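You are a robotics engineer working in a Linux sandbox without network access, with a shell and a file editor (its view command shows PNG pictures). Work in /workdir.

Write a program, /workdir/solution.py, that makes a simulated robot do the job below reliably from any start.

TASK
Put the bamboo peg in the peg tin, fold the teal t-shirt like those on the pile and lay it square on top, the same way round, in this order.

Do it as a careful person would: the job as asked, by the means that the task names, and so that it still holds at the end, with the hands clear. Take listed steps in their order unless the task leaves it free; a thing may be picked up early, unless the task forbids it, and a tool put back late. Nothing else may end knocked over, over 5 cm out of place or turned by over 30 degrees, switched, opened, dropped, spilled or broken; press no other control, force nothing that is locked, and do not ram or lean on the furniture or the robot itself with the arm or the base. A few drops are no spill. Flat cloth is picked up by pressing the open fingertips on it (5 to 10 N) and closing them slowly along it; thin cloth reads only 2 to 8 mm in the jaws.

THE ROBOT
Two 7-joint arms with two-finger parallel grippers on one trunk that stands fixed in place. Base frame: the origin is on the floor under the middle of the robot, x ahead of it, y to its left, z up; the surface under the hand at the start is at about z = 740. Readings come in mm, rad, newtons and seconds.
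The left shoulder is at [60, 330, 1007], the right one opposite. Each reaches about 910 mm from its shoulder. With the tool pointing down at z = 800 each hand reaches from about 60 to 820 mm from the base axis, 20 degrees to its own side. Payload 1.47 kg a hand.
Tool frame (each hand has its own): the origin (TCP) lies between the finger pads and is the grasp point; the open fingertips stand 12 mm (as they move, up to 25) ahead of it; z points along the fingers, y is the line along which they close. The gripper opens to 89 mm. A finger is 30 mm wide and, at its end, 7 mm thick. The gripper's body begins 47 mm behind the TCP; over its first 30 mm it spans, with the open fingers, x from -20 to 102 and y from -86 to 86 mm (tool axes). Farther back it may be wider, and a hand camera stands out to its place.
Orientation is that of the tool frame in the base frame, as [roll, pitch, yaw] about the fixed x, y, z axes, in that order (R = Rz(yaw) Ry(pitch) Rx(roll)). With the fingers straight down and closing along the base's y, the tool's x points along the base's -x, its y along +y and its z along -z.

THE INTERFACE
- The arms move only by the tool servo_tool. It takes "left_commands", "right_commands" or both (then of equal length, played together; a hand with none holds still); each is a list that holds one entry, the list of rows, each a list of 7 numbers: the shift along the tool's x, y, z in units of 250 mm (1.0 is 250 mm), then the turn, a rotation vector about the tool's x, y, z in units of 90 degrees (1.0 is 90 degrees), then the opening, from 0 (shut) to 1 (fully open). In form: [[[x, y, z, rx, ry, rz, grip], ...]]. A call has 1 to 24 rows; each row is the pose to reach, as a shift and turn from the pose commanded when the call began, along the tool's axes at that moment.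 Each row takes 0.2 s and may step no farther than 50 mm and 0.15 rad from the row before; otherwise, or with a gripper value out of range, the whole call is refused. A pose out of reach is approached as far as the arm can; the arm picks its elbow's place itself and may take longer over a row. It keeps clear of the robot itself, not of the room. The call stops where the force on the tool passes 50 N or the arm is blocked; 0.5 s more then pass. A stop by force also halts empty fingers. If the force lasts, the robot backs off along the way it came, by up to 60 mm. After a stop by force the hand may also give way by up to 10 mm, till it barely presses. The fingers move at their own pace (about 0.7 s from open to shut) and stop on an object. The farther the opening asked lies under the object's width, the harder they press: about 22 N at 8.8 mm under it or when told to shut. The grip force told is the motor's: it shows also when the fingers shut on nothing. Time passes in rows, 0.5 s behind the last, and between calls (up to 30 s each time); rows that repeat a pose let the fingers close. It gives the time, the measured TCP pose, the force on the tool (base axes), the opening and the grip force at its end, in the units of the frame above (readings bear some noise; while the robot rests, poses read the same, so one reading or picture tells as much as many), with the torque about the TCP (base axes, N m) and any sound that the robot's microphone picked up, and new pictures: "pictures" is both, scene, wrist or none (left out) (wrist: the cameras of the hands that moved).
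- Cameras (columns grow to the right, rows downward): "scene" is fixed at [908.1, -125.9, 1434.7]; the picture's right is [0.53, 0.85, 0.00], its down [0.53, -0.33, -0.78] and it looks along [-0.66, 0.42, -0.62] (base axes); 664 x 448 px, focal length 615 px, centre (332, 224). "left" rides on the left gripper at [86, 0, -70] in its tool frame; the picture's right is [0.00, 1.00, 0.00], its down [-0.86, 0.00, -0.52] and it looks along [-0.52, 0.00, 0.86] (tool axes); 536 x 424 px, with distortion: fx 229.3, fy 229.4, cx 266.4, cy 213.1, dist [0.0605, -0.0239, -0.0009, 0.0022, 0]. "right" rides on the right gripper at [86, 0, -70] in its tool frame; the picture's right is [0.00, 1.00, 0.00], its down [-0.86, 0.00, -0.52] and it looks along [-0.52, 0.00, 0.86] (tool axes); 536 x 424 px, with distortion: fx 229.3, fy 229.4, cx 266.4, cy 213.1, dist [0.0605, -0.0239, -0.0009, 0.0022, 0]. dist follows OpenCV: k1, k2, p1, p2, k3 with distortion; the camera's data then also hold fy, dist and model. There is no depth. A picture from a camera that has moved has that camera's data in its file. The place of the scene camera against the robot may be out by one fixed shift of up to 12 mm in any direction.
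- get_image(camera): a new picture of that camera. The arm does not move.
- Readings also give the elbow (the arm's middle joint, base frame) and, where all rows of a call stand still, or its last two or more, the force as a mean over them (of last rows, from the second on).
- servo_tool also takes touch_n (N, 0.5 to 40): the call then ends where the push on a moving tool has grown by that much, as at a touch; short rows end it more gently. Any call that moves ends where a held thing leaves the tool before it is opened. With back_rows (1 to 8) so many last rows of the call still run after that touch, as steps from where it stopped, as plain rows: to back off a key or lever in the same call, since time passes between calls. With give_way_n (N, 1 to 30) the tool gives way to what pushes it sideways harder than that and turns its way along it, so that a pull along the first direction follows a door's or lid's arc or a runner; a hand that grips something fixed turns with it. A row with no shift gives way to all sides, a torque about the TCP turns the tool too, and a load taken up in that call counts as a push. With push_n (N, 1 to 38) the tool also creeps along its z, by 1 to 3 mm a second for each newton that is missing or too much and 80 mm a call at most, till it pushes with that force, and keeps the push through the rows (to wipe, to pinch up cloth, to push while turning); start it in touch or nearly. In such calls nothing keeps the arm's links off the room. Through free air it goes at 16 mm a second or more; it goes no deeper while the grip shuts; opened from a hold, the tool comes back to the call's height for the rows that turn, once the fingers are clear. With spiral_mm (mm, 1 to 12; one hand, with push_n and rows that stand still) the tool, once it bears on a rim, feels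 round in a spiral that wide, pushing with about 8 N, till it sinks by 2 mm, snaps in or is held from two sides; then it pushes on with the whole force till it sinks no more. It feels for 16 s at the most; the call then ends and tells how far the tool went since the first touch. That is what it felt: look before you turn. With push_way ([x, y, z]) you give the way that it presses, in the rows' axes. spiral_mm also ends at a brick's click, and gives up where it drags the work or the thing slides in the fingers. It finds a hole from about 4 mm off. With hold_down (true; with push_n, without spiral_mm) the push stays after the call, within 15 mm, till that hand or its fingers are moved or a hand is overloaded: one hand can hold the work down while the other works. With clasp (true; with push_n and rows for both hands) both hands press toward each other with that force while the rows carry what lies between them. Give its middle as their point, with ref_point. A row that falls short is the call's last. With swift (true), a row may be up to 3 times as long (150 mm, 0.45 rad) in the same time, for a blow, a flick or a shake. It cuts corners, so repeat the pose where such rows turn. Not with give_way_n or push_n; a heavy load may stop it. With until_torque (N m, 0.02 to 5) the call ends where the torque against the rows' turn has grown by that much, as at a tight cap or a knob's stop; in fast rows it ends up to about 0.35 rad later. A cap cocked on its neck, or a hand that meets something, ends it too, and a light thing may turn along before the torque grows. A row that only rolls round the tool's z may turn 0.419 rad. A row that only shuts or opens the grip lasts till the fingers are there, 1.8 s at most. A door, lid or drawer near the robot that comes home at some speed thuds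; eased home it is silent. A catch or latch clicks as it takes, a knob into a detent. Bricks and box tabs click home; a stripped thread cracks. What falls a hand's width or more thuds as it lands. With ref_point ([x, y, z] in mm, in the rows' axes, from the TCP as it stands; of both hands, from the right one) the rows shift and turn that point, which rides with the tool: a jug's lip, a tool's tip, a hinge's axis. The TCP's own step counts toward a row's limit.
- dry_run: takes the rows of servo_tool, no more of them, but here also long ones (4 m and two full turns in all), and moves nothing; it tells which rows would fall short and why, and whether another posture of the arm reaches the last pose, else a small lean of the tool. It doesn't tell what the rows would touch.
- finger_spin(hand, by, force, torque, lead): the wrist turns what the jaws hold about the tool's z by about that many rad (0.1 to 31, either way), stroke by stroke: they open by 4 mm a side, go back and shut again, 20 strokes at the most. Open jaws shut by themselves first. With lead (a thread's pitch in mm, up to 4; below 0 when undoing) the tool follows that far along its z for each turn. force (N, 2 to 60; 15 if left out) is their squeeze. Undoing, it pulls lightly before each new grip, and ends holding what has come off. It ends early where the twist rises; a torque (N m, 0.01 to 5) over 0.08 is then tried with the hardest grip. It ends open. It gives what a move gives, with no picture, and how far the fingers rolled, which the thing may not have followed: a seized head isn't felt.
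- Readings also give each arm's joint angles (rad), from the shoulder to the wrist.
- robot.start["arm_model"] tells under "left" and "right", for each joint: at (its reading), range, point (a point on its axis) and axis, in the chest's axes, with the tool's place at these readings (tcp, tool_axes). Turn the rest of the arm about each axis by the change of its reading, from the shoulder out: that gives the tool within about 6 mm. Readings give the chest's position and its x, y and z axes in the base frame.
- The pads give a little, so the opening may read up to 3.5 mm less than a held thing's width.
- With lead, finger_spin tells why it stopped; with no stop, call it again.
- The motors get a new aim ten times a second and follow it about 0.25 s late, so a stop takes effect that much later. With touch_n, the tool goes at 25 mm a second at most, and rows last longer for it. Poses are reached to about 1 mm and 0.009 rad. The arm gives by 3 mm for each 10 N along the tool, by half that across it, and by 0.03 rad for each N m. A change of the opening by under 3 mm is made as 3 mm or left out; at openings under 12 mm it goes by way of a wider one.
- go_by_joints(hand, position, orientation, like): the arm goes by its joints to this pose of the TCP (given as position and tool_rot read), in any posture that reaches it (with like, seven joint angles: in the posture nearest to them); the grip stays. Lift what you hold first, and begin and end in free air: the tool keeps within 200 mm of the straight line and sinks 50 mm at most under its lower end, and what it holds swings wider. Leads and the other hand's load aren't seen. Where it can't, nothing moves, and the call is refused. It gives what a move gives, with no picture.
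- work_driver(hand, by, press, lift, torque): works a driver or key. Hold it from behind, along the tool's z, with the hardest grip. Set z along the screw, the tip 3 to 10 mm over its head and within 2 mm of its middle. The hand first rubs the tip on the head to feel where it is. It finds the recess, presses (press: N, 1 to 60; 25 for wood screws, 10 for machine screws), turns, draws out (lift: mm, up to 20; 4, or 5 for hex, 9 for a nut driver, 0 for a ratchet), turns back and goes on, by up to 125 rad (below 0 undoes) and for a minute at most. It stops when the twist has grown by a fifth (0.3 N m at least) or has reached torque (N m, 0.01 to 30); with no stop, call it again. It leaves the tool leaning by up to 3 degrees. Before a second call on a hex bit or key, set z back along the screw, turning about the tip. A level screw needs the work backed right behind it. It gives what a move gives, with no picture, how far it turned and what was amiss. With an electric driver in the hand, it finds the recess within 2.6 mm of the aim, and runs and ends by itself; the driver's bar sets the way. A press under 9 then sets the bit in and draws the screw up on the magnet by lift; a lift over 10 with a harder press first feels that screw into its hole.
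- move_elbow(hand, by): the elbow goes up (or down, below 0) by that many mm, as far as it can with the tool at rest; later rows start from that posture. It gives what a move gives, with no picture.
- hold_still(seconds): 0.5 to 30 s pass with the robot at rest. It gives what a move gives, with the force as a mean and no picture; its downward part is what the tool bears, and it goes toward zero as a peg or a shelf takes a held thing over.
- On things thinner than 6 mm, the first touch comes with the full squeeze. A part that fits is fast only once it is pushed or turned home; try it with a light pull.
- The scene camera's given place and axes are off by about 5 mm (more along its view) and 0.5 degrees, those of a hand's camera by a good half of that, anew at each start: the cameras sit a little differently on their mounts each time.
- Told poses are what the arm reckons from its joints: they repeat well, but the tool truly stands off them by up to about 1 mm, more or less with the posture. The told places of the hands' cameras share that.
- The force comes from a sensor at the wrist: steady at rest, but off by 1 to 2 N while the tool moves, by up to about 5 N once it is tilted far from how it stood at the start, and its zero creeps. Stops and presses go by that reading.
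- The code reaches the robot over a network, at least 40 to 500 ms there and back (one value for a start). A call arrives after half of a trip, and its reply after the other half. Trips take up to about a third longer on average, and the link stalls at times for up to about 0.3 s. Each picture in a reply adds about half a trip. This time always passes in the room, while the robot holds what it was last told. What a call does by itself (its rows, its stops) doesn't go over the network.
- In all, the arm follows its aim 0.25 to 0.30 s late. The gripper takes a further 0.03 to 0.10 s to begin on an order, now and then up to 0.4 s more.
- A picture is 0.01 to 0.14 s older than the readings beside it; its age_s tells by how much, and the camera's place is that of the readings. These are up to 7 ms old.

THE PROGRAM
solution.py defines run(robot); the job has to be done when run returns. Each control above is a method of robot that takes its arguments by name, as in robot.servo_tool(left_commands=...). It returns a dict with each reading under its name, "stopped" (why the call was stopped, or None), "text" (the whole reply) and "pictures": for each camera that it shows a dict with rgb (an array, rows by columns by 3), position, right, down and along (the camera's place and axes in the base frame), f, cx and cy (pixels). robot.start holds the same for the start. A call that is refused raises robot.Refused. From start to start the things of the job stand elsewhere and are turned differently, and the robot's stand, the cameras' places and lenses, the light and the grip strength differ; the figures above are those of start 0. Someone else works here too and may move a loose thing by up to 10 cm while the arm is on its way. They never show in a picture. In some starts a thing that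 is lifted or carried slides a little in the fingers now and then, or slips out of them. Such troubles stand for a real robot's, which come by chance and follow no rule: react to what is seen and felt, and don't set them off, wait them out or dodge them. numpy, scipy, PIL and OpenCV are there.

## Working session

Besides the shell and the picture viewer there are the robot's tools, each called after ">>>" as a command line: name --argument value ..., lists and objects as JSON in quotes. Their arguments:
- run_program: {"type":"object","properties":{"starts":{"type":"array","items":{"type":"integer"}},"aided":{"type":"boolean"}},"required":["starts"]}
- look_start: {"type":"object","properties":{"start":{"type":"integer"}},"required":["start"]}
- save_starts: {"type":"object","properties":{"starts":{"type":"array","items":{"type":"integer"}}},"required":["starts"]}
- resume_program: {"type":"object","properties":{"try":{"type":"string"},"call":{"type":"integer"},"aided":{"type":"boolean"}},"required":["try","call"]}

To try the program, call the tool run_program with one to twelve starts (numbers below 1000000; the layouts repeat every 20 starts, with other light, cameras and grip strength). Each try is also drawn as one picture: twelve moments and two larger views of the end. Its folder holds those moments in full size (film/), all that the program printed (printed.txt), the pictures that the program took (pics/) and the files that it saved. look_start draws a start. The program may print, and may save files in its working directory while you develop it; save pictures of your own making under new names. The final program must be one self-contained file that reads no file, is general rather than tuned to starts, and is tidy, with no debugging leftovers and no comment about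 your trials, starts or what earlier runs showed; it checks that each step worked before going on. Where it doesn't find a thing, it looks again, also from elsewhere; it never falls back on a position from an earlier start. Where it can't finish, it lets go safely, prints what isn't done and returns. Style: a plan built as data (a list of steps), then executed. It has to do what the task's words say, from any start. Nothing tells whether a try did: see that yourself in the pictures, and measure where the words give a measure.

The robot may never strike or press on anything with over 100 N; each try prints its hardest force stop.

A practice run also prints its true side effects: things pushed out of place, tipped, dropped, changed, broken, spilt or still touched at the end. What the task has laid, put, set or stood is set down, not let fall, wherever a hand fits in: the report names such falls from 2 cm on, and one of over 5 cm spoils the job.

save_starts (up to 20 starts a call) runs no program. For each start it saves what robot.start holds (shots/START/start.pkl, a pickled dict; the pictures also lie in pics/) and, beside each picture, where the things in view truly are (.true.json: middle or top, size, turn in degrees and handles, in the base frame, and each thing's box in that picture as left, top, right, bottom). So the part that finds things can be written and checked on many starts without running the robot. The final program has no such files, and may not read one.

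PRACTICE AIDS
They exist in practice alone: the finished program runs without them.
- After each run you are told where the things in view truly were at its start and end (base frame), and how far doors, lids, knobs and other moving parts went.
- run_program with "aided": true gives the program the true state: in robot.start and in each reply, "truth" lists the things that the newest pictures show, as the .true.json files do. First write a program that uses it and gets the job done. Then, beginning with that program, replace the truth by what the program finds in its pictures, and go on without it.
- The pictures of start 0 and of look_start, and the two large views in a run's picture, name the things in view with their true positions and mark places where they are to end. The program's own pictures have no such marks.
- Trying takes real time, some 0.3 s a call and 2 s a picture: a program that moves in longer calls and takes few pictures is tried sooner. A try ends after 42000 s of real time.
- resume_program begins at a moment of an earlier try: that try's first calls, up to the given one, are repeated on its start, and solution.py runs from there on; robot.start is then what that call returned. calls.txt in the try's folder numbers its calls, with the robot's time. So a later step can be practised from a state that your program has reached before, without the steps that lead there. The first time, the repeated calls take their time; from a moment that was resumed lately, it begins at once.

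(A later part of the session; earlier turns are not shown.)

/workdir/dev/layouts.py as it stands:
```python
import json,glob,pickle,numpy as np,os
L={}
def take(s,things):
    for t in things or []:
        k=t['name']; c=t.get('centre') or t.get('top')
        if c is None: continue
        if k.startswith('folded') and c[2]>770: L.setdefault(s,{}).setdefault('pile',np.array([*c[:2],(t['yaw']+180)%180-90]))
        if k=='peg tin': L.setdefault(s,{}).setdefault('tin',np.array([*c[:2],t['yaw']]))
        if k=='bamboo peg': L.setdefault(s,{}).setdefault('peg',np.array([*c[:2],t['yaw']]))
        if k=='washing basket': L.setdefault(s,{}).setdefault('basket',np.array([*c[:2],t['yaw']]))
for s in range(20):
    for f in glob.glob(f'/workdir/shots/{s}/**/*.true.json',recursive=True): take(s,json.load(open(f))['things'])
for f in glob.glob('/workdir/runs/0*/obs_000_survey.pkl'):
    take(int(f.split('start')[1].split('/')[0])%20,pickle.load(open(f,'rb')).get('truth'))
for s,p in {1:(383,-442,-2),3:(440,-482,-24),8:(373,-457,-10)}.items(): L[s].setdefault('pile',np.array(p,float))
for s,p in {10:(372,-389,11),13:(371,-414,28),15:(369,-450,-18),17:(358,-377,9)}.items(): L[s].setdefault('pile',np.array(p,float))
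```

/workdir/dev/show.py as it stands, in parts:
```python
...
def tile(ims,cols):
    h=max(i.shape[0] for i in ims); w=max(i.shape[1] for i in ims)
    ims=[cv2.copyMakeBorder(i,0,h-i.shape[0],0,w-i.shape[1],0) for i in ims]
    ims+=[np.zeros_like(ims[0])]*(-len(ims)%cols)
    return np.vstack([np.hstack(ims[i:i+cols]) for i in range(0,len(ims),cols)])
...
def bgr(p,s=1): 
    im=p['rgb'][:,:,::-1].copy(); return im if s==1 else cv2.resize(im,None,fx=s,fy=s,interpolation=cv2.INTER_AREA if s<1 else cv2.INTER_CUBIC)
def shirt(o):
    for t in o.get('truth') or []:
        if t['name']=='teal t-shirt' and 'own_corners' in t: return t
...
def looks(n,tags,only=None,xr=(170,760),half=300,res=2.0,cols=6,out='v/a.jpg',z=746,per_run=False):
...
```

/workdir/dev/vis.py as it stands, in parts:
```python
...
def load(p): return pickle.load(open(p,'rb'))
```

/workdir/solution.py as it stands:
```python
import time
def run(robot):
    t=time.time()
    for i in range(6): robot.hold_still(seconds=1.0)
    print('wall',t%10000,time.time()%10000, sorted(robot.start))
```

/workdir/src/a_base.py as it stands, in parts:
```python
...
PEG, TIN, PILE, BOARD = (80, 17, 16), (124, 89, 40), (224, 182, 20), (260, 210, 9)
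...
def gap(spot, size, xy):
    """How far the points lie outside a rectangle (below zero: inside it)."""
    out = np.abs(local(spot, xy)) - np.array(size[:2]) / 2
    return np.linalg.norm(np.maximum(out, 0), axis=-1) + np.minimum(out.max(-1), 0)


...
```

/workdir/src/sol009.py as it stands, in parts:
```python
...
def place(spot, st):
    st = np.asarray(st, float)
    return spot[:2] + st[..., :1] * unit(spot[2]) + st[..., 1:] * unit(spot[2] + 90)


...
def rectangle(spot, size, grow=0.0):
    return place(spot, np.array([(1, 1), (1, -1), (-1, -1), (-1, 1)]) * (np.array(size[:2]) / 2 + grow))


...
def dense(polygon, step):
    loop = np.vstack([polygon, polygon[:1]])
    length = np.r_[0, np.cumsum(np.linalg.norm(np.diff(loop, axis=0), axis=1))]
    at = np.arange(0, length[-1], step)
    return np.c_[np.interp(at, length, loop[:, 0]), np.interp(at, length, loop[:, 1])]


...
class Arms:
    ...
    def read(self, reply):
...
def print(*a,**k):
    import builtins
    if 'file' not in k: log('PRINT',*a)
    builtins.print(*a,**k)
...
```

```bash
cd /workdir; cat > /tmp/s.py <<'E'
exec(open('/workdir/dev/new.py').read())
from layouts import L
for n in range(20):
    l=L[n]; p=l['peg']; e=dense(rectangle(p,PEG),3.)
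    f=[gap(l['tin'],TIN,place(p,[(s,k*t) for s in(-15,0,15)])).min().round() for k in(1,-1) for t in (25,)]
    print(n,'peg',p,'tin',l['tin'],'gap',gap(l['tin'],TIN,e).min().round(),'fingers',f,'pile',l.get('pile'))
E
python3 /tmp/s.py; grep -n "put_peg" runs/009_start317/log.txt | cut -c1-260 | head -20
```

```text
0 peg [325. 359. 177.] tin [ 519.  447. -115.] gap 99.0 fingers [np.float64(137.0), np.float64(114.0)] pile [ 388. -375.  -23.]
1 peg [354. 323. -78.] tin [ 517.  337. -103.] gap 89.0 fingers [np.float64(82.0), np.float64(128.0)] pile [ 383. -442.   -2.]
2 peg [328. 426. -56.] tin [445. 389. -88.] gap 43.0 fingers [np.float64(42.0), np.float64(84.0)] pile [ 385. -335.   24.]
3 peg [338. 303.  50.] tin [501. 314. -91.] gap 87.0 fingers [np.float64(128.0), np.float64(89.0)] pile [ 440. -482.  -24.]
4 peg [325. 427.  99.] tin [441. 375.  62.] gap 52.0 fingers [np.float64(93.0), np.float64(53.0)] pile [ 426. -201.   13.]
5 peg [ 354.  397. -103.] tin [ 525.  398. -111.] gap 105.0 fingers [np.float64(89.0), np.float64(139.0)] pile [ 441. -375.   28.]
6 peg [ 323.  403. -102.] tin [452. 324.  63.] gap 88.0 fingers [np.float64(78.0), np.float64(127.0)] pile [ 361. -297.   19.]
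7 peg [349. 324. -75.] tin [ 468.  387. -120.] gap 47.0 fingers [np.float64(31.0), np.float64(81.0)] pile [ 376. -360.   27.]
8 peg [325. 281. -90.] tin [466. 277. -86.] gap 85.0 fingers [np.float64(70.0), np.float64(120.0)] pile [ 373. -457.  -10.]
9 peg [344. 447.  44.] tin [ 491.  437. -128.] gap 64.0 fingers [np.float64(100.0), np.float64(51.0)] pile [ 373. -366.   16.]
10 peg [334. 447. -49.] tin [446. 391.  83.] gap 38.0 fingers [np.float64(46.0), np.float64(79.0)] pile [ 372. -389.   11.]
11 peg [326. 371.  24.] tin [508. 447. -63.] gap 112.0 fingers [np.float64(136.0), np.float64(138.0)] pile [ 408. -181.   28.]
12 peg [ 333.  456. -140.] tin [495. 388. -91.] gap 86.0 fingers [np.float64(91.0), np.float64(128.0)] pile [ 378. -201.    6.]
13 peg [320. 298. 102.] tin [433. 271.  84.] gap 51.0 fingers [np.float64(90.0), np.float64(42.0)] pile [ 371. -414.   28.]
14 peg [333. 372. -55.] tin [473. 401. -87.] gap 68.0 fingers [np.float64(68.0), np.float64(110.0)] pile [ 436. -206.   23.]
15 peg [331. 273. 177.] tin [518. 280. -94.] gap 101.0 fingers [np.float64(126.0), np.float64(127.0)] pile [ 369. -450.  -18.]
16 peg [350. 458.  87.] tin [490. 411. -97.] gap 89.0 fingers [np.float64(124.0), np.float64(74.0)] pile [ 405. -344.  -21.]
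17 peg [340. 395. -92.] tin [451. 374.  14.] gap 31.0 fingers [np.float64(16.0), np.float64(65.0)] pile [ 358. -377.    9.]
18 peg [333. 357.  16.] tin [471. 378. -91.] gap 53.0 fingers [np.float64(86.0), np.float64(71.0)] pile None
19 peg [342. 386. -23.] tin [ 470.  362. -107.] gap 44.0 fingers [np.float64(67.0), np.float64(73.0)] pile [ 412. -203.  -14.]
12:9 [put_peg_in_tin.look] t=12 wall=47 l:[470, 330, 1194] F[0.1, 0.2, 0.1] w89.0 j[ 0.   1.5 -0. ] r:[469, -230, 1194] F[0.1, 0.0, 0.2] w89.0 j[-0.1  1.5  0.3] 
13:      obs 4 put_peg_in_tin.left [[324, 110, 741], [396, 118, 741], [452, 16, 741], [348, 191, 741], [487, 92, 745]] 0.21 851.0
14:      obs 5 put_peg_in_tin.right [[324, 110, 741], [396, 118, 741], [452, 16, 741], [348, 191, 741], [487, 92, 745]] 0.21 851.0
16:12 [put_peg_in_tin.move] t=17 wall=70 l:[343, 397, 895] F[-0.1, -0.2, 0.1] w52.8 j[0.1 2.8 1.3] r:[469, -230, 1194] F[0.1, 0.0, -0.1] w89.0 j[-0.1  1.5  0.3] 
17:      obs 6 put_peg_in_tin.left [[324, 110, 741], [396, 118, 741], [452, 16, 741], [348, 191, 741], [487, 92, 745]] 0.21 851.0
19:14 [put_peg_in_tin.move] t=20 wall=88 l:[343, 397, 795] F[-0.2, 0.1, -0.1] w52.8 j[0.1 2.9 1.2] r:[469, -229, 1194] F[0.0, 0.1, 0.1] w89.0 j[-0.1  1.5  0.3] STOP stopped in row 3 (left hand): the force on the tool passed its limit at 222 N (the reading
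22:16 [put_peg_in_tin.look] t=26 wall=110 l:[471, 330, 1195] F[0.0, 0.1, 0.2] w89.0 j[ 0.   1.5 -0. ] r:[470, -230, 1194] F[0.0, -0.1, 0.1] w89.0 j[-0.1  1.5  0.2] 
23:      obs 7 put_peg_in_tin.left [[324, 110, 741], [396, 118, 741], [452, 16, 741], [348, 191, 741], [487, 92, 745]] 0.21 851.0
24:      obs 8 put_peg_in_tin.right [[324, 110, 741], [396, 118, 741], [452, 16, 741], [348, 191, 741], [487, 92, 745]] 0.21 851.0
26:19 [put_peg_in_tin.move] t=31 wall=137 l:[345, 395, 894] F[0.2, 0.0, 0.4] w52.8 j[0.1 2.8 1.3] r:[470, -230, 1195] F[-0.1, 0.1, -0.1] w89.0 j[-0.1  1.5  0.2] 
27:      obs 9 put_peg_in_tin.left [[324, 110, 741], [396, 118, 741], [452, 16, 741], [348, 191, 741], [487, 92, 745]] 0.21 851.0
29:21 [put_peg_in_tin.move] t=34 wall=155 l:[340, 396, 768] F[0.1, 0.0, -0.2] w52.8 j[0.1 2.9 1.3] r:[470, -230, 1195] F[0.0, 0.0, -0.4] w89.0 j[-0.1  1.5  0.2] 
30:22 [put_peg_in_tin.move] t=35 wall=160 l:[341, 396, 768] F[0.2, 0.2, 0.0] w16.0 j[0.1 2.9 1.3] r:[470, -230, 1195] F[0.0, 0.1, -0.2] w89.0 j[-0.1  1.5  0.2] 
31:23 [put_peg_in_tin.carry] t=36 wall=167 l:[340, 396, 818] F[0.2, 0.0, -0.1] w16.0 j[0.1 2.9 1.3] r:[470, -230, 1195] F[0.1, -0.1, -0.2] w89.0 j[-0.1  1.5  0.2] 
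32:24 [put_peg_in_tin.carry] t=39 wall=183 l:[454, 376, 817] F[0.0, -0.1, -0.1] w16.0 j[0.1 2.5 0.1] r:[470, -230, 1195] F[0.1, -0.2, 0.2] w89.0 j[-0.1  1.5  0.2] 
33:      obs 10 put_peg_in_tin.left [[324, 110, 741], [396, 118, 741], [452, 16, 741], [348, 191, 741], [487, 92, 745]] 0.21 851.0
35:26 [put_peg_in_tin.carry] t=40 wall=192 l:[452, 376, 784] F[-0.2, -0.1, -0.3] w16.0 j[0.1 2.5 0.1] r:[470, -230, 1195] F[-0.3, -0.2, 0.2] w89.0 j[-0.1  1.5  0.2] 
36:27 [put_peg_in_tin.move] t=42 wall=202 l:[453, 376, 772] F[-0.3, -0.2, 0.6] w16.0 j[0.1 2.5 0.1] r:[470, -230, 1195] F[-0.4, -0.1, 0.1] w89.0 j[-0.1  1.5  0.2] STOP stopped in row 4 (left hand): the force on the tool changed by as much as was asked; the c
37:28 [put_peg_in_tin.move] t=44 wall=209 l:[452, 376, 824] F[-0.1, 0.2, -0.2] w30.1 j[0.1 2.5 0.1] r:[470, -230, 1195] F[-0.2, -0.1, -0.2] w89.0 j[-0.1  1.5  0.2] 
38:29 [put_peg_in_tin.move] t=46 wall=218 l:[453, 376, 925] F[0.0, 0.0, -0.1] w89.0 j[0.1 2.4 0.1] r:[470, -230, 1195] F[0.0, 0.2, -0.3] w89.0 j[-0.1  1.5  0.2] 
```

```bash
cd /workdir; ls runs/007_start120 | grep obs | tr '\n' ' '; echo; grep -n "VAR\|variant" runs/007_start120/solution.py | head; sed -n '/^def run/,$p' runs/007_start120/solution.py | head -150
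```

```text
obs_000_survey.pkl obs_001_heap_close.pkl obs_002_hangA_left.pkl obs_003_hangB.pkl obs_004_near.pkl obs_005_catch.pkl obs_006_spread.pkl obs_007_look1.pkl obs_008_shoulders_close.pkl obs_009_shup.pkl obs_010_lay2.pkl obs_011_rel2.pkl obs_012_look2.pkl obs_013_sleeve_close.pkl obs_014_sleeve_in.pkl obs_015_sleeve_rel.pkl obs_016_hem_close.pkl obs_017_hem_in.pkl obs_018_hem_rel.pkl obs_019_sleeve_close.pkl obs_020_sleeve_in.pkl obs_021_sleeve_rel.pkl obs_022_hem_close.pkl obs_023_hem_in.pkl obs_024_hem_rel.pkl obs_025_look3.pkl obs_026_hem2_close.pkl obs_027_hem2_in.pkl obs_028_hem2_rel.pkl obs_029_look3b.pkl obs_030_end_close.pkl obs_031_half.pkl obs_032_half_rel.pkl obs_033_look4.pkl obs_034_packet_close.pkl obs_035_packetup.pkl obs_036_watch.pkl obs_037_overpile.pkl obs_038_place.pkl obs_039_place_rel.pkl obs_040_final.pkl 
409:VAR={ # hang, grip t, order, sleeve point, hem s, T, half, transfer
458:    np.set_printoptions(precision=1,suppress=True); b=Bot(robot); how,tg,order,point,hs,T,half,tr=v=VAR[startno()]; log(v)
def run(robot):
    np.set_printoptions(precision=1,suppress=True); b=Bot(robot); how,tg,order,point,hs,T,half,tr=v=VAR[startno()]; log(v)
    V=survey(b); top=hang(b,V,how)
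    for i in range(3):
        span=catch(b,top)
        if width(b,'left')>1: break
        b.move(left=[mod(b.q['left'],g=.8,dz=.3*j) for j in range(3)]+[mod(b.q['left'],g=.8,d=(0,120)),P((340,top[1]+270,top[2]-470),-90,(0,-75),.8)],tag='again')
    lay_across(b,span); V=look(b,'look1'); sg=shoulder_lay(b,V,tg); pose=b.spot
    if point=='direct':
        for h,k in (('left',1),('right',-1)):
            carry_over(b,h,pose,k,np.array([sg,tg]),T,'direct')
            if k>0: park(b,'left')
        V=look(b,'look2'); profile(b,V,pose)
    else:
        release(b,'rel2',**{h:-unit(pose[2])*28 for h in HANDS}); V=look(b,'look2')
        err,p,fold=fit_shirt(cloth_outline(V,b.pile)); log('fit',round(err,3),p,fold)
        if abs(wrap(p[2]-pose[2]))<15 and np.linalg.norm(p[:2]-pose[:2])<50: pose=p
    side_folds(b,pose,order,point,hs,T); V=look(b,'look3'); st=profile(b,V,pose)
    again=[(h,k,(k*st[abs(st[:,0]-hs+10)<8,1]).max()) for h,k in (('left',1),('right',-1)) if not FAKE]; again=[x for x in again if x[2]>T+30]
    for h,k,t in again: park(b,HANDS[k>0]); flip(b,h,pose,k,(hs,t),(0,-1),T-14-(163-t)/2,'hem2')
    if again: V=look(b,'look3b'); st=profile(b,V,pose)
    half_fold(b,pose,st,half); V=look(b,'look4',420); st=profile(b,V,pose); transfer(b,pose,st,*tr)
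```

```bash
cd /workdir; cat > /tmp/s.py <<'E'
import sys; sys.path.insert(0,'/workdir/dev')
from show import *
looks(7,['look1','look2'],cols=6,half=290,res=2.4,out='v/a.jpg')
E
python3 /tmp/s.py
```

```text
(no output)
```

View /workdir/v/a.jpg

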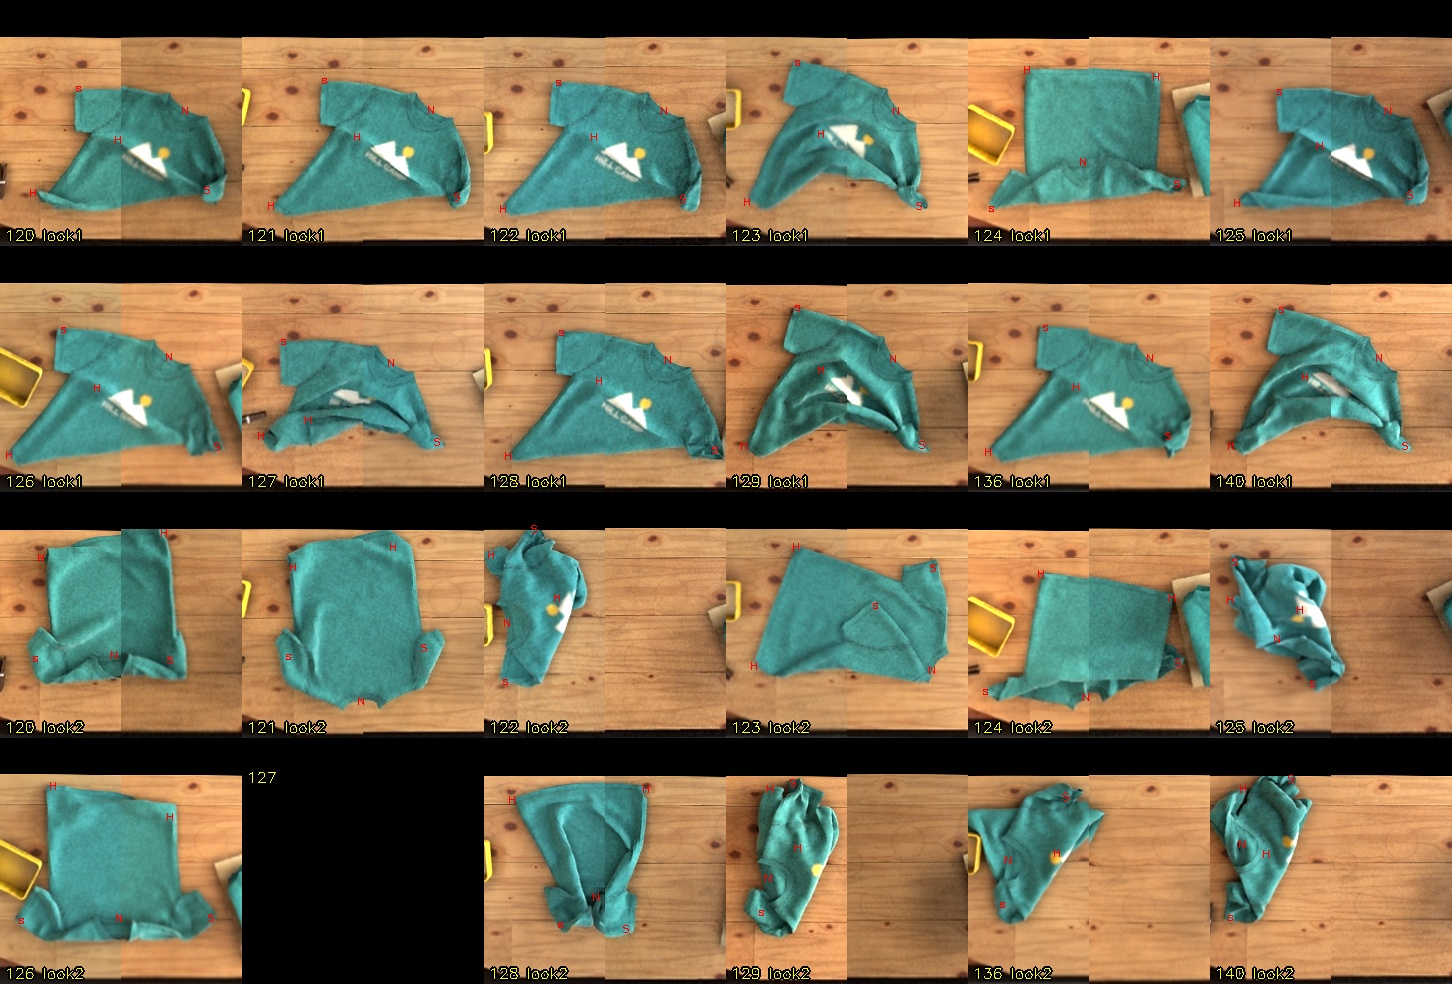

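```bash
cd /workdir; sed -n '405,425p' runs/007_start120/solution.py; sed -n '/^def shoulder_lay/,/^def [a-z_]*(/p' runs/007_start120/solution.py; sed -n '/^def pinch/,/^def [a-z_]*(/p' runs/007_start120/solution.py; for s in 120 121 122 123 125 126 128 129 136 140; do echo == $s; grep -E "shoulders_close|shup|lay2|^fit|grip" runs/007_start$s/log.txt | cut -c1-220 | head -7; done
```

```text
    m=cloth_outline(V,b.pile,TABLE+8); st=local(pose,np.c_[GX[m],GY[m]])
    log('profile s',st[:,0].min().round(),st[:,0].max().round(),[(s,int(st[k,1].min()),int(st[k,1].max())) for s in (50,120,190,260,330,400) for k in [abs(st[:,0]-s)<4] if k.any()])
    return st
FAKE=os.getcwd().startswith('/tmp')
VAR={ # hang, grip t, order, sleeve point, hem s, T, half, transfer
 120:('rot',165,'sh','mid',408,88,'loops',('x',.55,9)), 121:('rot',150,'hs','mid',408,84,'edge',('x',.75,9)),
 122:('rot',180,'sh','top',408,84,'single',('y',.9,9)), 123:('norot',165,'sh','low',408,88,'edge',('x',.55,14)),
 125:('rot',195,'sh','direct',408,84,'loops',('x',.75,14)), 127:('norot',180,'sh','mid',370,84,'single_y',('y',.6,9)),
 128:('rot',165,'sh','direct',408,88,'edge',('y',.9,14)), 129:('norot',150,'hs','top',370,88,'loops',('x',.65,9)),
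 136:('rot',180,'hs','low',408,84,'single',('x',.65,14)), 126:('rot',165,'sh','mid',370,80,'edge',('x',.55,9)),
 124:('rot',180,'sh','mid',408,84,'single_y',('x',.75,9)), 140:('norot',195,'sh','top',408,80,'loops',('y',.6,14))}
def carry_over(b,h,pose,k,exit_,T,tag):
    out=unit(pose[2]+90)*k; r=exit_[1]-T; end=place(pose,(exit_[0],k*(2*T+12-exit_[1])))
    b.move(**{h:arc(b.q[h],(*end,754 if r<70 else 760),.75*r,6 if r<70 else 9,lean=out*30)},tag=tag+'_in',pictures='both')
    release(b,tag+'_rel',**{h:-out*28})
def flip(b,h,pose,k,edge,n,T,tag,g=.45,inset=5):
    edge,n=np.array(edge,float),np.array(n,float)/np.linalg.norm(n); p,p2=place(pose,[(edge+n*inset)*[1,k],(edge+n*(inset+1))*[1,k]])
    pinch(b,tag,**{h:(P((*p,0),wrap(angle(p2-p)+90,-180,180),g=g),p2-p)})
    carry_over(b,h,pose,k,edge+n*(inset+g*42),T,tag)
def park(b,h): k=1 if h=='left' else -1; b.move(**{h:[mod(b.q[h],z=max(b.q[h][2],860)),P((470,b.spot[1]+k*350,960),-180,g=.45)]},tag='park')
def side_folds(b,pose,order,point,hs,T):
def shoulder_lay(b,V,tg):
    m=cloth_outline(V,b.pile); err,pose,fold=fit_shirt(m); log('fit',round(err,3),pose,fold)
    if FAKE: pose,fold=np.array([480,b.spot[1]-130,140.]),None
    G=[]
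    for k in (1,-1):
        e=np.array([top_edge(tg),k*tg]); p,p2=folded(fold,place(pose,[e+[5,0],e+[25,0]])); G.append((p,(p2-p)/np.linalg.norm(p2-p)))
    G.sort(key=lambda g:heading('right',g[0])*0+g[0][1]+0.3*g[0][0],reverse=True); a=angle(G[0][0]-G[1][0])-90
    pinch(b,'shoulders',**{h:(P((*p,0),wrap(angle(n)+90,-90+a,180),g=.5),n) for h,(p,n) in zip(HANDS,G)})
    sg=top_edge(tg)+26; S=b.spot; L=428-sg; mid=(b.q['left'][:2]+b.q['right'][:2])/2
    def both(xy,z,a,lean): return [P((*(xy+unit(a+90)*k*(tg-1)),z),-90+a,unit(a)*lean) for k in (1,-1)]
    def on(s,z,lean): return both(place(S,(s,0)),z,S[2],lean)
    way=[both(mid,860,a,0),both(mid+[30,0],1040,a*.7,0),on(330,740+L+40,10),on(455,740+L+25,20)]
    b.move(left=[w[0] for w in way],right=[w[1] for w in way],tag='shup',pictures='scene',hold=2)
    way=[on(450,740+L-50,20),on(400,740+L-150,15),on(240,830,5),on(sg+50,765,0),on(sg,750,0)]
    b.move(left=[w[0] for w in way],right=[w[1] for w in way],tag='lay2',speed=40,pictures='both')
    return sg
def local(pose,xy): d=np.asarray(xy)-pose[:2]; return np.stack([d@unit(pose[2]),d@unit(pose[2]+90)],-1)
def pinch(b,tag,z=739.5,**T):
    """T: hand -> (pose with opening, unit vector to the finger that stays put, or zeros)."""
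    b.move(**{h:[mod(b.q[h],z=max(b.q[h][2],830),g=q[6]),mod(q,z=830)] for h,(q,n) in T.items()},tag=tag+'_pre'); rows={}
    for h,(q,n) in T.items():
        q=eased(h,mod(q,z=z)); g=q[6]; n=np.asarray(n,float)
        rows[h]=[mod(q,z=a) for a in (790,760,748)]+[mod(q,dz=tip_rise(g))]*2
        rows[h]+=[mod(q,dz=tip_rise(g*f),g=g*max(f-.25,0),d=n*g*42*(1-f)) for f in (1,.75,.5,.25,0)]+[mod(q,g=0,d=n*g*42)]
    b.play(rows,tag+'_close',pictures='wrist')
def arc(q0,p1,h,n=8,lean=None,yaw=None):
== 120
fit 0.095 [496.9 -96.  145.4] [-173.4 -276.9]
18 [shoulders_close] t=60.1 wall=1330 l:[525, 85, 742] F[1.0, -1.0, 4.8] w2.9 r:[340, -184, 744] F[2.1, -2.1, 10.5] w3.6 
19 [shup] t=65.4 wall=1555 l:[695, 233, 1107] F[-0.3, 0.1, -0.3] w2.9 r:[694, -94, 1101] F[0.7, -0.3, -0.7] w2.9 
20 [lay2] t=70.5 wall=1755 l:[321, 234, 750] F[0.1, -0.2, 0.5] w2.9 r:[322, -95, 749] F[-0.1, -0.2, 0.5] w2.9 
fit 0.172 [ 504.7 -187.    94.6] [-82.6 123.5]
== 121
fit 0.071 [ 503.  -177.6  143.2] [-172.7 -265. ]
18 [shoulders_close] t=58.2 wall=1422 l:[535, -15, 744] F[0.4, -1.0, 3.7] w3.2 r:[357, -253, 743] F[1.7, -1.0, 8.2] w3.2 
19 [shup] t=62.4 wall=1595 l:[695, 147, 1115] F[-0.3, -0.2, -0.4] w3.2 r:[695, -152, 1111] F[0.0, 0.2, 0.0] w2.9 
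20 [lay2] t=66.3 wall=1746 l:[315, 145, 749] F[0.3, 0.4, 0.4] w3.2 r:[313, -153, 752] F[-0.2, 0.2, 0.5] w2.9 
fit 0.128 [242.6 -34.9   7.7] [-77.8 240.5]
== 122
fit 0.073 [497.3 -87.5 142.1] [-173.6 -277. ]
18 [shoulders_close] t=59.9 wall=1365 l:[537, 109, 743] F[1.3, -1.4, 6.0] w4.4 r:[319, -172, 744] F[2.1, -2.0, 11.2] w1.7 
19 [shup] t=64.3 wall=1510 l:[682, 239, 1097] F[-0.7, 0.1, -0.6] w3.1 r:[680, -116, 1092] F[-0.3, 0.2, 0.0] w0.0 
20 [lay2] t=68.2 wall=1656 l:[318, 237, 749] F[0.2, 0.1, 0.7] w3.1 r:[316, -119, 750] F[-0.4, 0.1, -0.1] w0.0 
fit 0.498 [649.9  71.9 158.1] [-111.8 -308.7]
== 123
fit 0.312 [138.8  35.8 350.8] [-168.9 -316.9]
17 [shoulders_close] t=57.8 wall=1167 l:[326, 200, 743] F[1.8, 1.4, 7.6] w2.9 r:[498, -80, 742] F[1.0, 0.3, 4.2] w5.1 
18 [shup] t=62.2 wall=1315 l:[695, 160, 1106] F[-0.1, 0.1, -0.5] w2.9 r:[694, -169, 1107] F[-0.2, 0.1, -0.3] w5.1 
19 [lay2] t=66.5 wall=1454 l:[322, 160, 750] F[0.4, -0.1, -0.1] w2.9 r:[323, -169, 749] F[0.0, -0.3, 0.3] w5.1 
fit 0.079 [ 321.2 -226.3   68. ] [ 177.2 -324. ]
== 125
fit 0.104 [ 503.5 -142.5  147.8] [-174.3 -272.6]
18 [shoulders_close] t=65.3 wall=1371 l:[526, 74, 744] F[0.9, -0.8, 5.2] w4.6 r:[316, -254, 740] F[0.9, -2.0, 4.2] w0.0 
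19 [shup] t=70.8 wall=1555 l:[693, 198, 1088] F[-0.1, 0.2, -0.7] w4.6 r:[694, -190, 1091] F[-0.9, -0.2, -0.3] w0.0 
20 [lay2] t=75.1 wall=1710 l:[340, 196, 750] F[-0.4, 0.0, 0.3] w4.6 r:[341, -192, 750] F[-0.4, 0.1, -0.1] w0.0 
== 126
fit 0.062 [498.2 -57.2 142.3] [-174.4 -277.1]
18 [shoulders_close] t=59.2 wall=1348 l:[537, 122, 743] F[0.7, -2.0, 5.7] w4.3 r:[335, -137, 744] F[1.5, -1.6, 7.4] w2.9 
19 [shup] t=63.1 wall=1512 l:[663, 232, 1107] F[-0.1, -0.3, -0.4] w4.1 r:[664, -95, 1106] F[0.1, 0.3, 0.1] w2.9 
20 [lay2] t=66.9 wall=1655 l:[292, 232, 750] F[0.1, -0.3, -0.4] w4.1 r:[293, -95, 749] F[0.0, 0.4, 0.4] w2.9 
fit 0.124 [201.6  83.3  -0.9] [ 180.1 -279.6]
== 128
fit 0.06 [ 493.2 -219.7  143.8] [-175.8 -260.4]
18 [shoulders_close] t=56.8 wall=1191 l:[526, -40, 743] F[1.1, -0.9, 4.6] w3.2 r:[333, -305, 743] F[1.5, -1.3, 7.7] w2.7 
19 [shup] t=61.0 wall=1346 l:[683, 134, 1108] F[0.2, 0.0, -0.2] w3.2 r:[705, -189, 1104] F[-0.1, 0.2, -0.2] w2.7 
20 [lay2] t=65.7 wall=1514 l:[312, 108, 747] F[0.2, 0.3, 0.3] w3.2 r:[334, -218, 750] F[0.3, 0.4, 0.1] w2.7 
== 129
fit 0.279 [499.2 -83.7 134.1] [-172.9 -313.5]
17 [shoulders_close] t=55.2 wall=1111 l:[557, 73, 742] F[0.7, -1.8, 4.8] w5.1 r:[342, -135, 742] F[1.2, -1.7, 7.7] w0.0 
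18 [shup] t=59.5 wall=1247 l:[695, 194, 1115] F[0.4, -0.1, -0.6] w3.6 r:[695, -103, 1115] F[0.2, 0.1, 0.4] w0.0 
19 [lay2] t=63.5 wall=1396 l:[316, 194, 749] F[0.6, -0.6, 1.4] w3.6 r:[314, -103, 749] F[0.1, 0.7, 0.7] w0.0 
fit 0.489 [695.4 235.9 169.7] [ 79.7 356.2]
== 136
fit 0.072 [493.6 -66.2 142.7] [-173.5 -280.6]
18 [shoulders_close] t=58.6 wall=1344 l:[532, 130, 743] F[0.9, -1.4, 4.8] w4.4 r:[314, -155, 742] F[1.4, -0.6, 5.1] w0.0 
19 [shup] t=60.1 wall=1420 l:[530, 135, 881] F[0.0, -0.2, -0.8] w4.4 r:[321, -157, 881] F[0.0, 0.1, 0.6] w0.0 STOP stopped in row 4 (right hand): the held thing left the tool; the comma
20 [lay2] t=65.6 wall=1639 l:[331, 272, 751] F[0.6, -0.3, 0.5] w4.4 r:[331, -87, 750] F[0.2, -0.4, 0.5] w0.0 
fit 0.514 [307.7 273.9 320.9] [-128.5 -402. ]
== 140
fit 0.312 [502.6 -64.4 134.6] [-179.8 -317.1]
17 [shoulders_close] t=58.9 wall=1195 l:[573, 143, 743] F[1.1, -0.8, 5.3] w3.3 r:[342, -129, 740] F[-0.4, -0.6, 1.8] w0.0 
18 [shup] t=65.7 wall=1436 l:[654, 263, 1094] F[-0.3, 0.3, -0.5] w3.3 r:[653, -126, 1098] F[0.0, 0.6, 0.5] w0.0 
19 [shup] t=67.9 wall=1513 l:[694, 262, 1093] F[-0.1, 0.3, -0.6] w3.3 r:[696, -127, 1091] F[0.1, 0.8, 0.7] w0.0 
20 [lay2] t=72.0 wall=1663 l:[341, 262, 750] F[0.4, 0.2, 0.4] w3.3 r:[341, -126, 750] F[0.1, 0.2, 0.0] w0.0 
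fit 0.554 [659.3  94.  160.2] [-109.7 -311.2]
```

```bash
cd /workdir; sed -n '/^def run/,$p' runs/005_start16/solution.py | head -80; grep -n "VAR" runs/005_start16/solution.py | head; ls runs/005_start16 | grep obs | tr '\n' ' '; echo; ls runs/004_start5 | grep obs | tr '\n' ' '
```

```text
def run(robot):
    b=Bot(robot); v=VAR[startno()]; log(v); c=110 if startno()%20 in (4,19) else 50
    b.move(left=P((430,330,1170),0,(-25,0),1),right=P((430,-200,1170),0,(-25,0),1),tag='survey',pictures='both')
    if 'pile' not in b.things: b.things['pile']=dict(centre=[430,-380,780],yaw=-70)
    unfold1(b,c); w=hemlay(b,c,v[0]); sidefolds(b,c,w,v[1]); xn,xf=halffold(b,c,v[2]); transfer(b,c,v[3],xn,xf)
102:VAR={ # hem pinch, sleeve pinch, hem-end pinch, transfer
201:    b=Bot(robot); v=VAR[startno()]; log(v); c=110 if startno()%20 in (4,19) else 50
obs_000_survey.pkl obs_001_turn.pkl obs_002_heap_close.pkl obs_003_lift.pkl obs_004_hang_right.pkl obs_005_in.pkl obs_006_close.pkl obs_007_spread.pkl obs_008_lay1.pkl obs_009_rel1.pkl obs_010_look1.pkl obs_011_hem_close.pkl obs_012_hemup.pkl obs_013_lay2.pkl obs_014_hemin.pkl obs_015_rel2.pkl obs_016_look2.pkl obs_017_sleeve_close.pkl obs_018_sleevein.pkl obs_019_rel3.pkl obs_020_sleeve_close.pkl obs_021_sleevein.pkl obs_022_rel3.pkl obs_023_look3.pkl obs_024_end_close.pkl obs_025_half.pkl obs_026_rel4.pkl obs_027_look4.pkl obs_028_packet_close.pkl obs_029_packetup.pkl obs_030_watch.pkl obs_031_overpile.pkl obs_032_place.pkl obs_033_rel5.pkl obs_034_final.pkl 
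obs_000_rview.pkl obs_001_pre.pkl obs_002_close.pkl obs_003_lift.pkl obs_004_hang_right.pkl obs_005_shake.pkl obs_006_hang_right.pkl obs_007_near.pkl obs_008_in.pkl obs_009_close.pkl obs_010_spread.pkl obs_011_stretch.pkl obs_012_lay.pkl obs_013_away.pkl 
```

```bash
cd /workdir; cat > /tmp/s.py <<'E'
import sys; sys.path.insert(0,'/workdir/dev')
from show import *
looks(7,['look2','look3','look4'],only=[120,121,126,128],cols=4,half=270,res=1.6,out='v/a.jpg')
E
python3 /tmp/s.py
```

```text
(no output)
```

View /workdir/v/a.jpg

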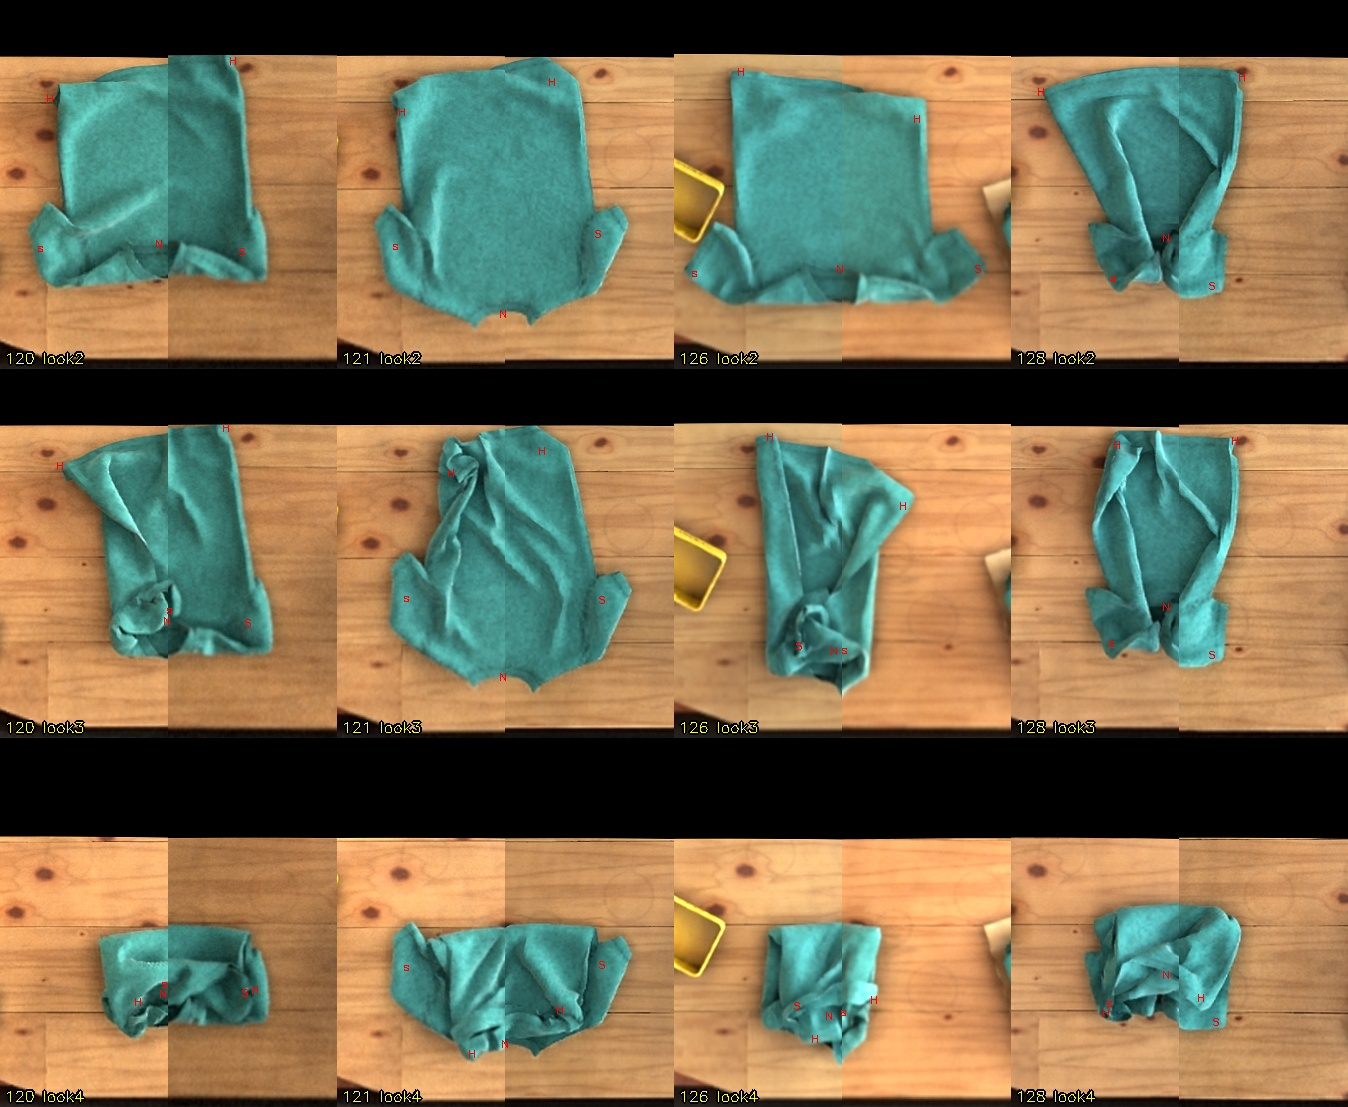

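```bash
cd /workdir; cat > /tmp/s.py <<'E'
exec(open('/workdir/dev/new.py').read())
d='/workdir/runs/009_start316'
ims=[]
for f in ['obs_034_find_packet.right.pkl','obs_040_check_pile.right.pkl','obs_041_x.left.pkl','obs_032_find_packet.left.pkl']:
    o=load(d+'/'+f); p=list(o['pictures'].values())[0]; ims.append(cv2.resize(bgr(p)[:260,90:450],None,fx=2,fy=2,interpolation=cv2.INTER_CUBIC))
cv2.imwrite('v/a.jpg',tile(ims,2))
print(shirt(load(d+'/obs_040_check_pile.right.pkl')))
print([t for t in load(d+'/obs_040_check_pile.right.pkl')['truth'] if t['name']!='teal t-shirt'])
E
python3 /tmp/s.py; cat runs/009_start316/printed.txt
```

```text
{'name': 'teal t-shirt', 'centre': [404.0, -346.0, 805.0], 'corners': [[348.0, -225.0, 810.0], [274.0, -405.0, 804.0], [492.0, -467.0, 783.0], [519.0, -284.0, 799.0]], 'top_z': 832.0, 'own_corners': [[493.0, -290.0, 793.0], [393.0, -427.0, 793.0], [450.0, -397.0, 802.0], [473.0, -309.0, 811.0]], 'lies_open': 0.32, 'neck': [515.0, -398.0, 793.0]}
[{'name': 'bamboo peg', 'centre': [491.0, 411.0, 752.0], 'size': [80.0, 18.0, 16.0], 'yaw': 84.0, 'tilt': 0, 'foot_top_z': [744.0, 760.0]}, {'name': 'peg tin', 'top': [490.0, 411.0, 744.0], 'size': [114.0, 80.0], 'yaw': -97.0}, {'name': 'folded teal t-shirt', 'centre': [405.0, -344.0, 780.0], 'size': [189.0, 229.0, 21.0], 'yaw': -111.0, 'tilt': 0, 'foot_top_z': [770.0, 791.0]}, {'name': 'folded teal t-shirt', 'centre': [411.0, -351.0, 759.0], 'size': [189.0, 229.0, 21.0], 'yaw': -114.0, 'tilt': 0, 'foot_top_z': [747.0, 771.0]}, {'name': 'shirt board', 'centre': [410.0, -350.0, 744.0], 'size': [210.0, 260.0, 9.0], 'yaw': -112.0, 'tilt': 0, 'foot_top_z': [740.0, 749.0]}, {'name': 'peg tin', 'centre': [490.0, 411.0, 760.0], 'size': [125.0, 90.0, 40.0], 'yaw': -97.0, 'tilt': 0, 'foot_top_z': [740.0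, 780.0]}]
```

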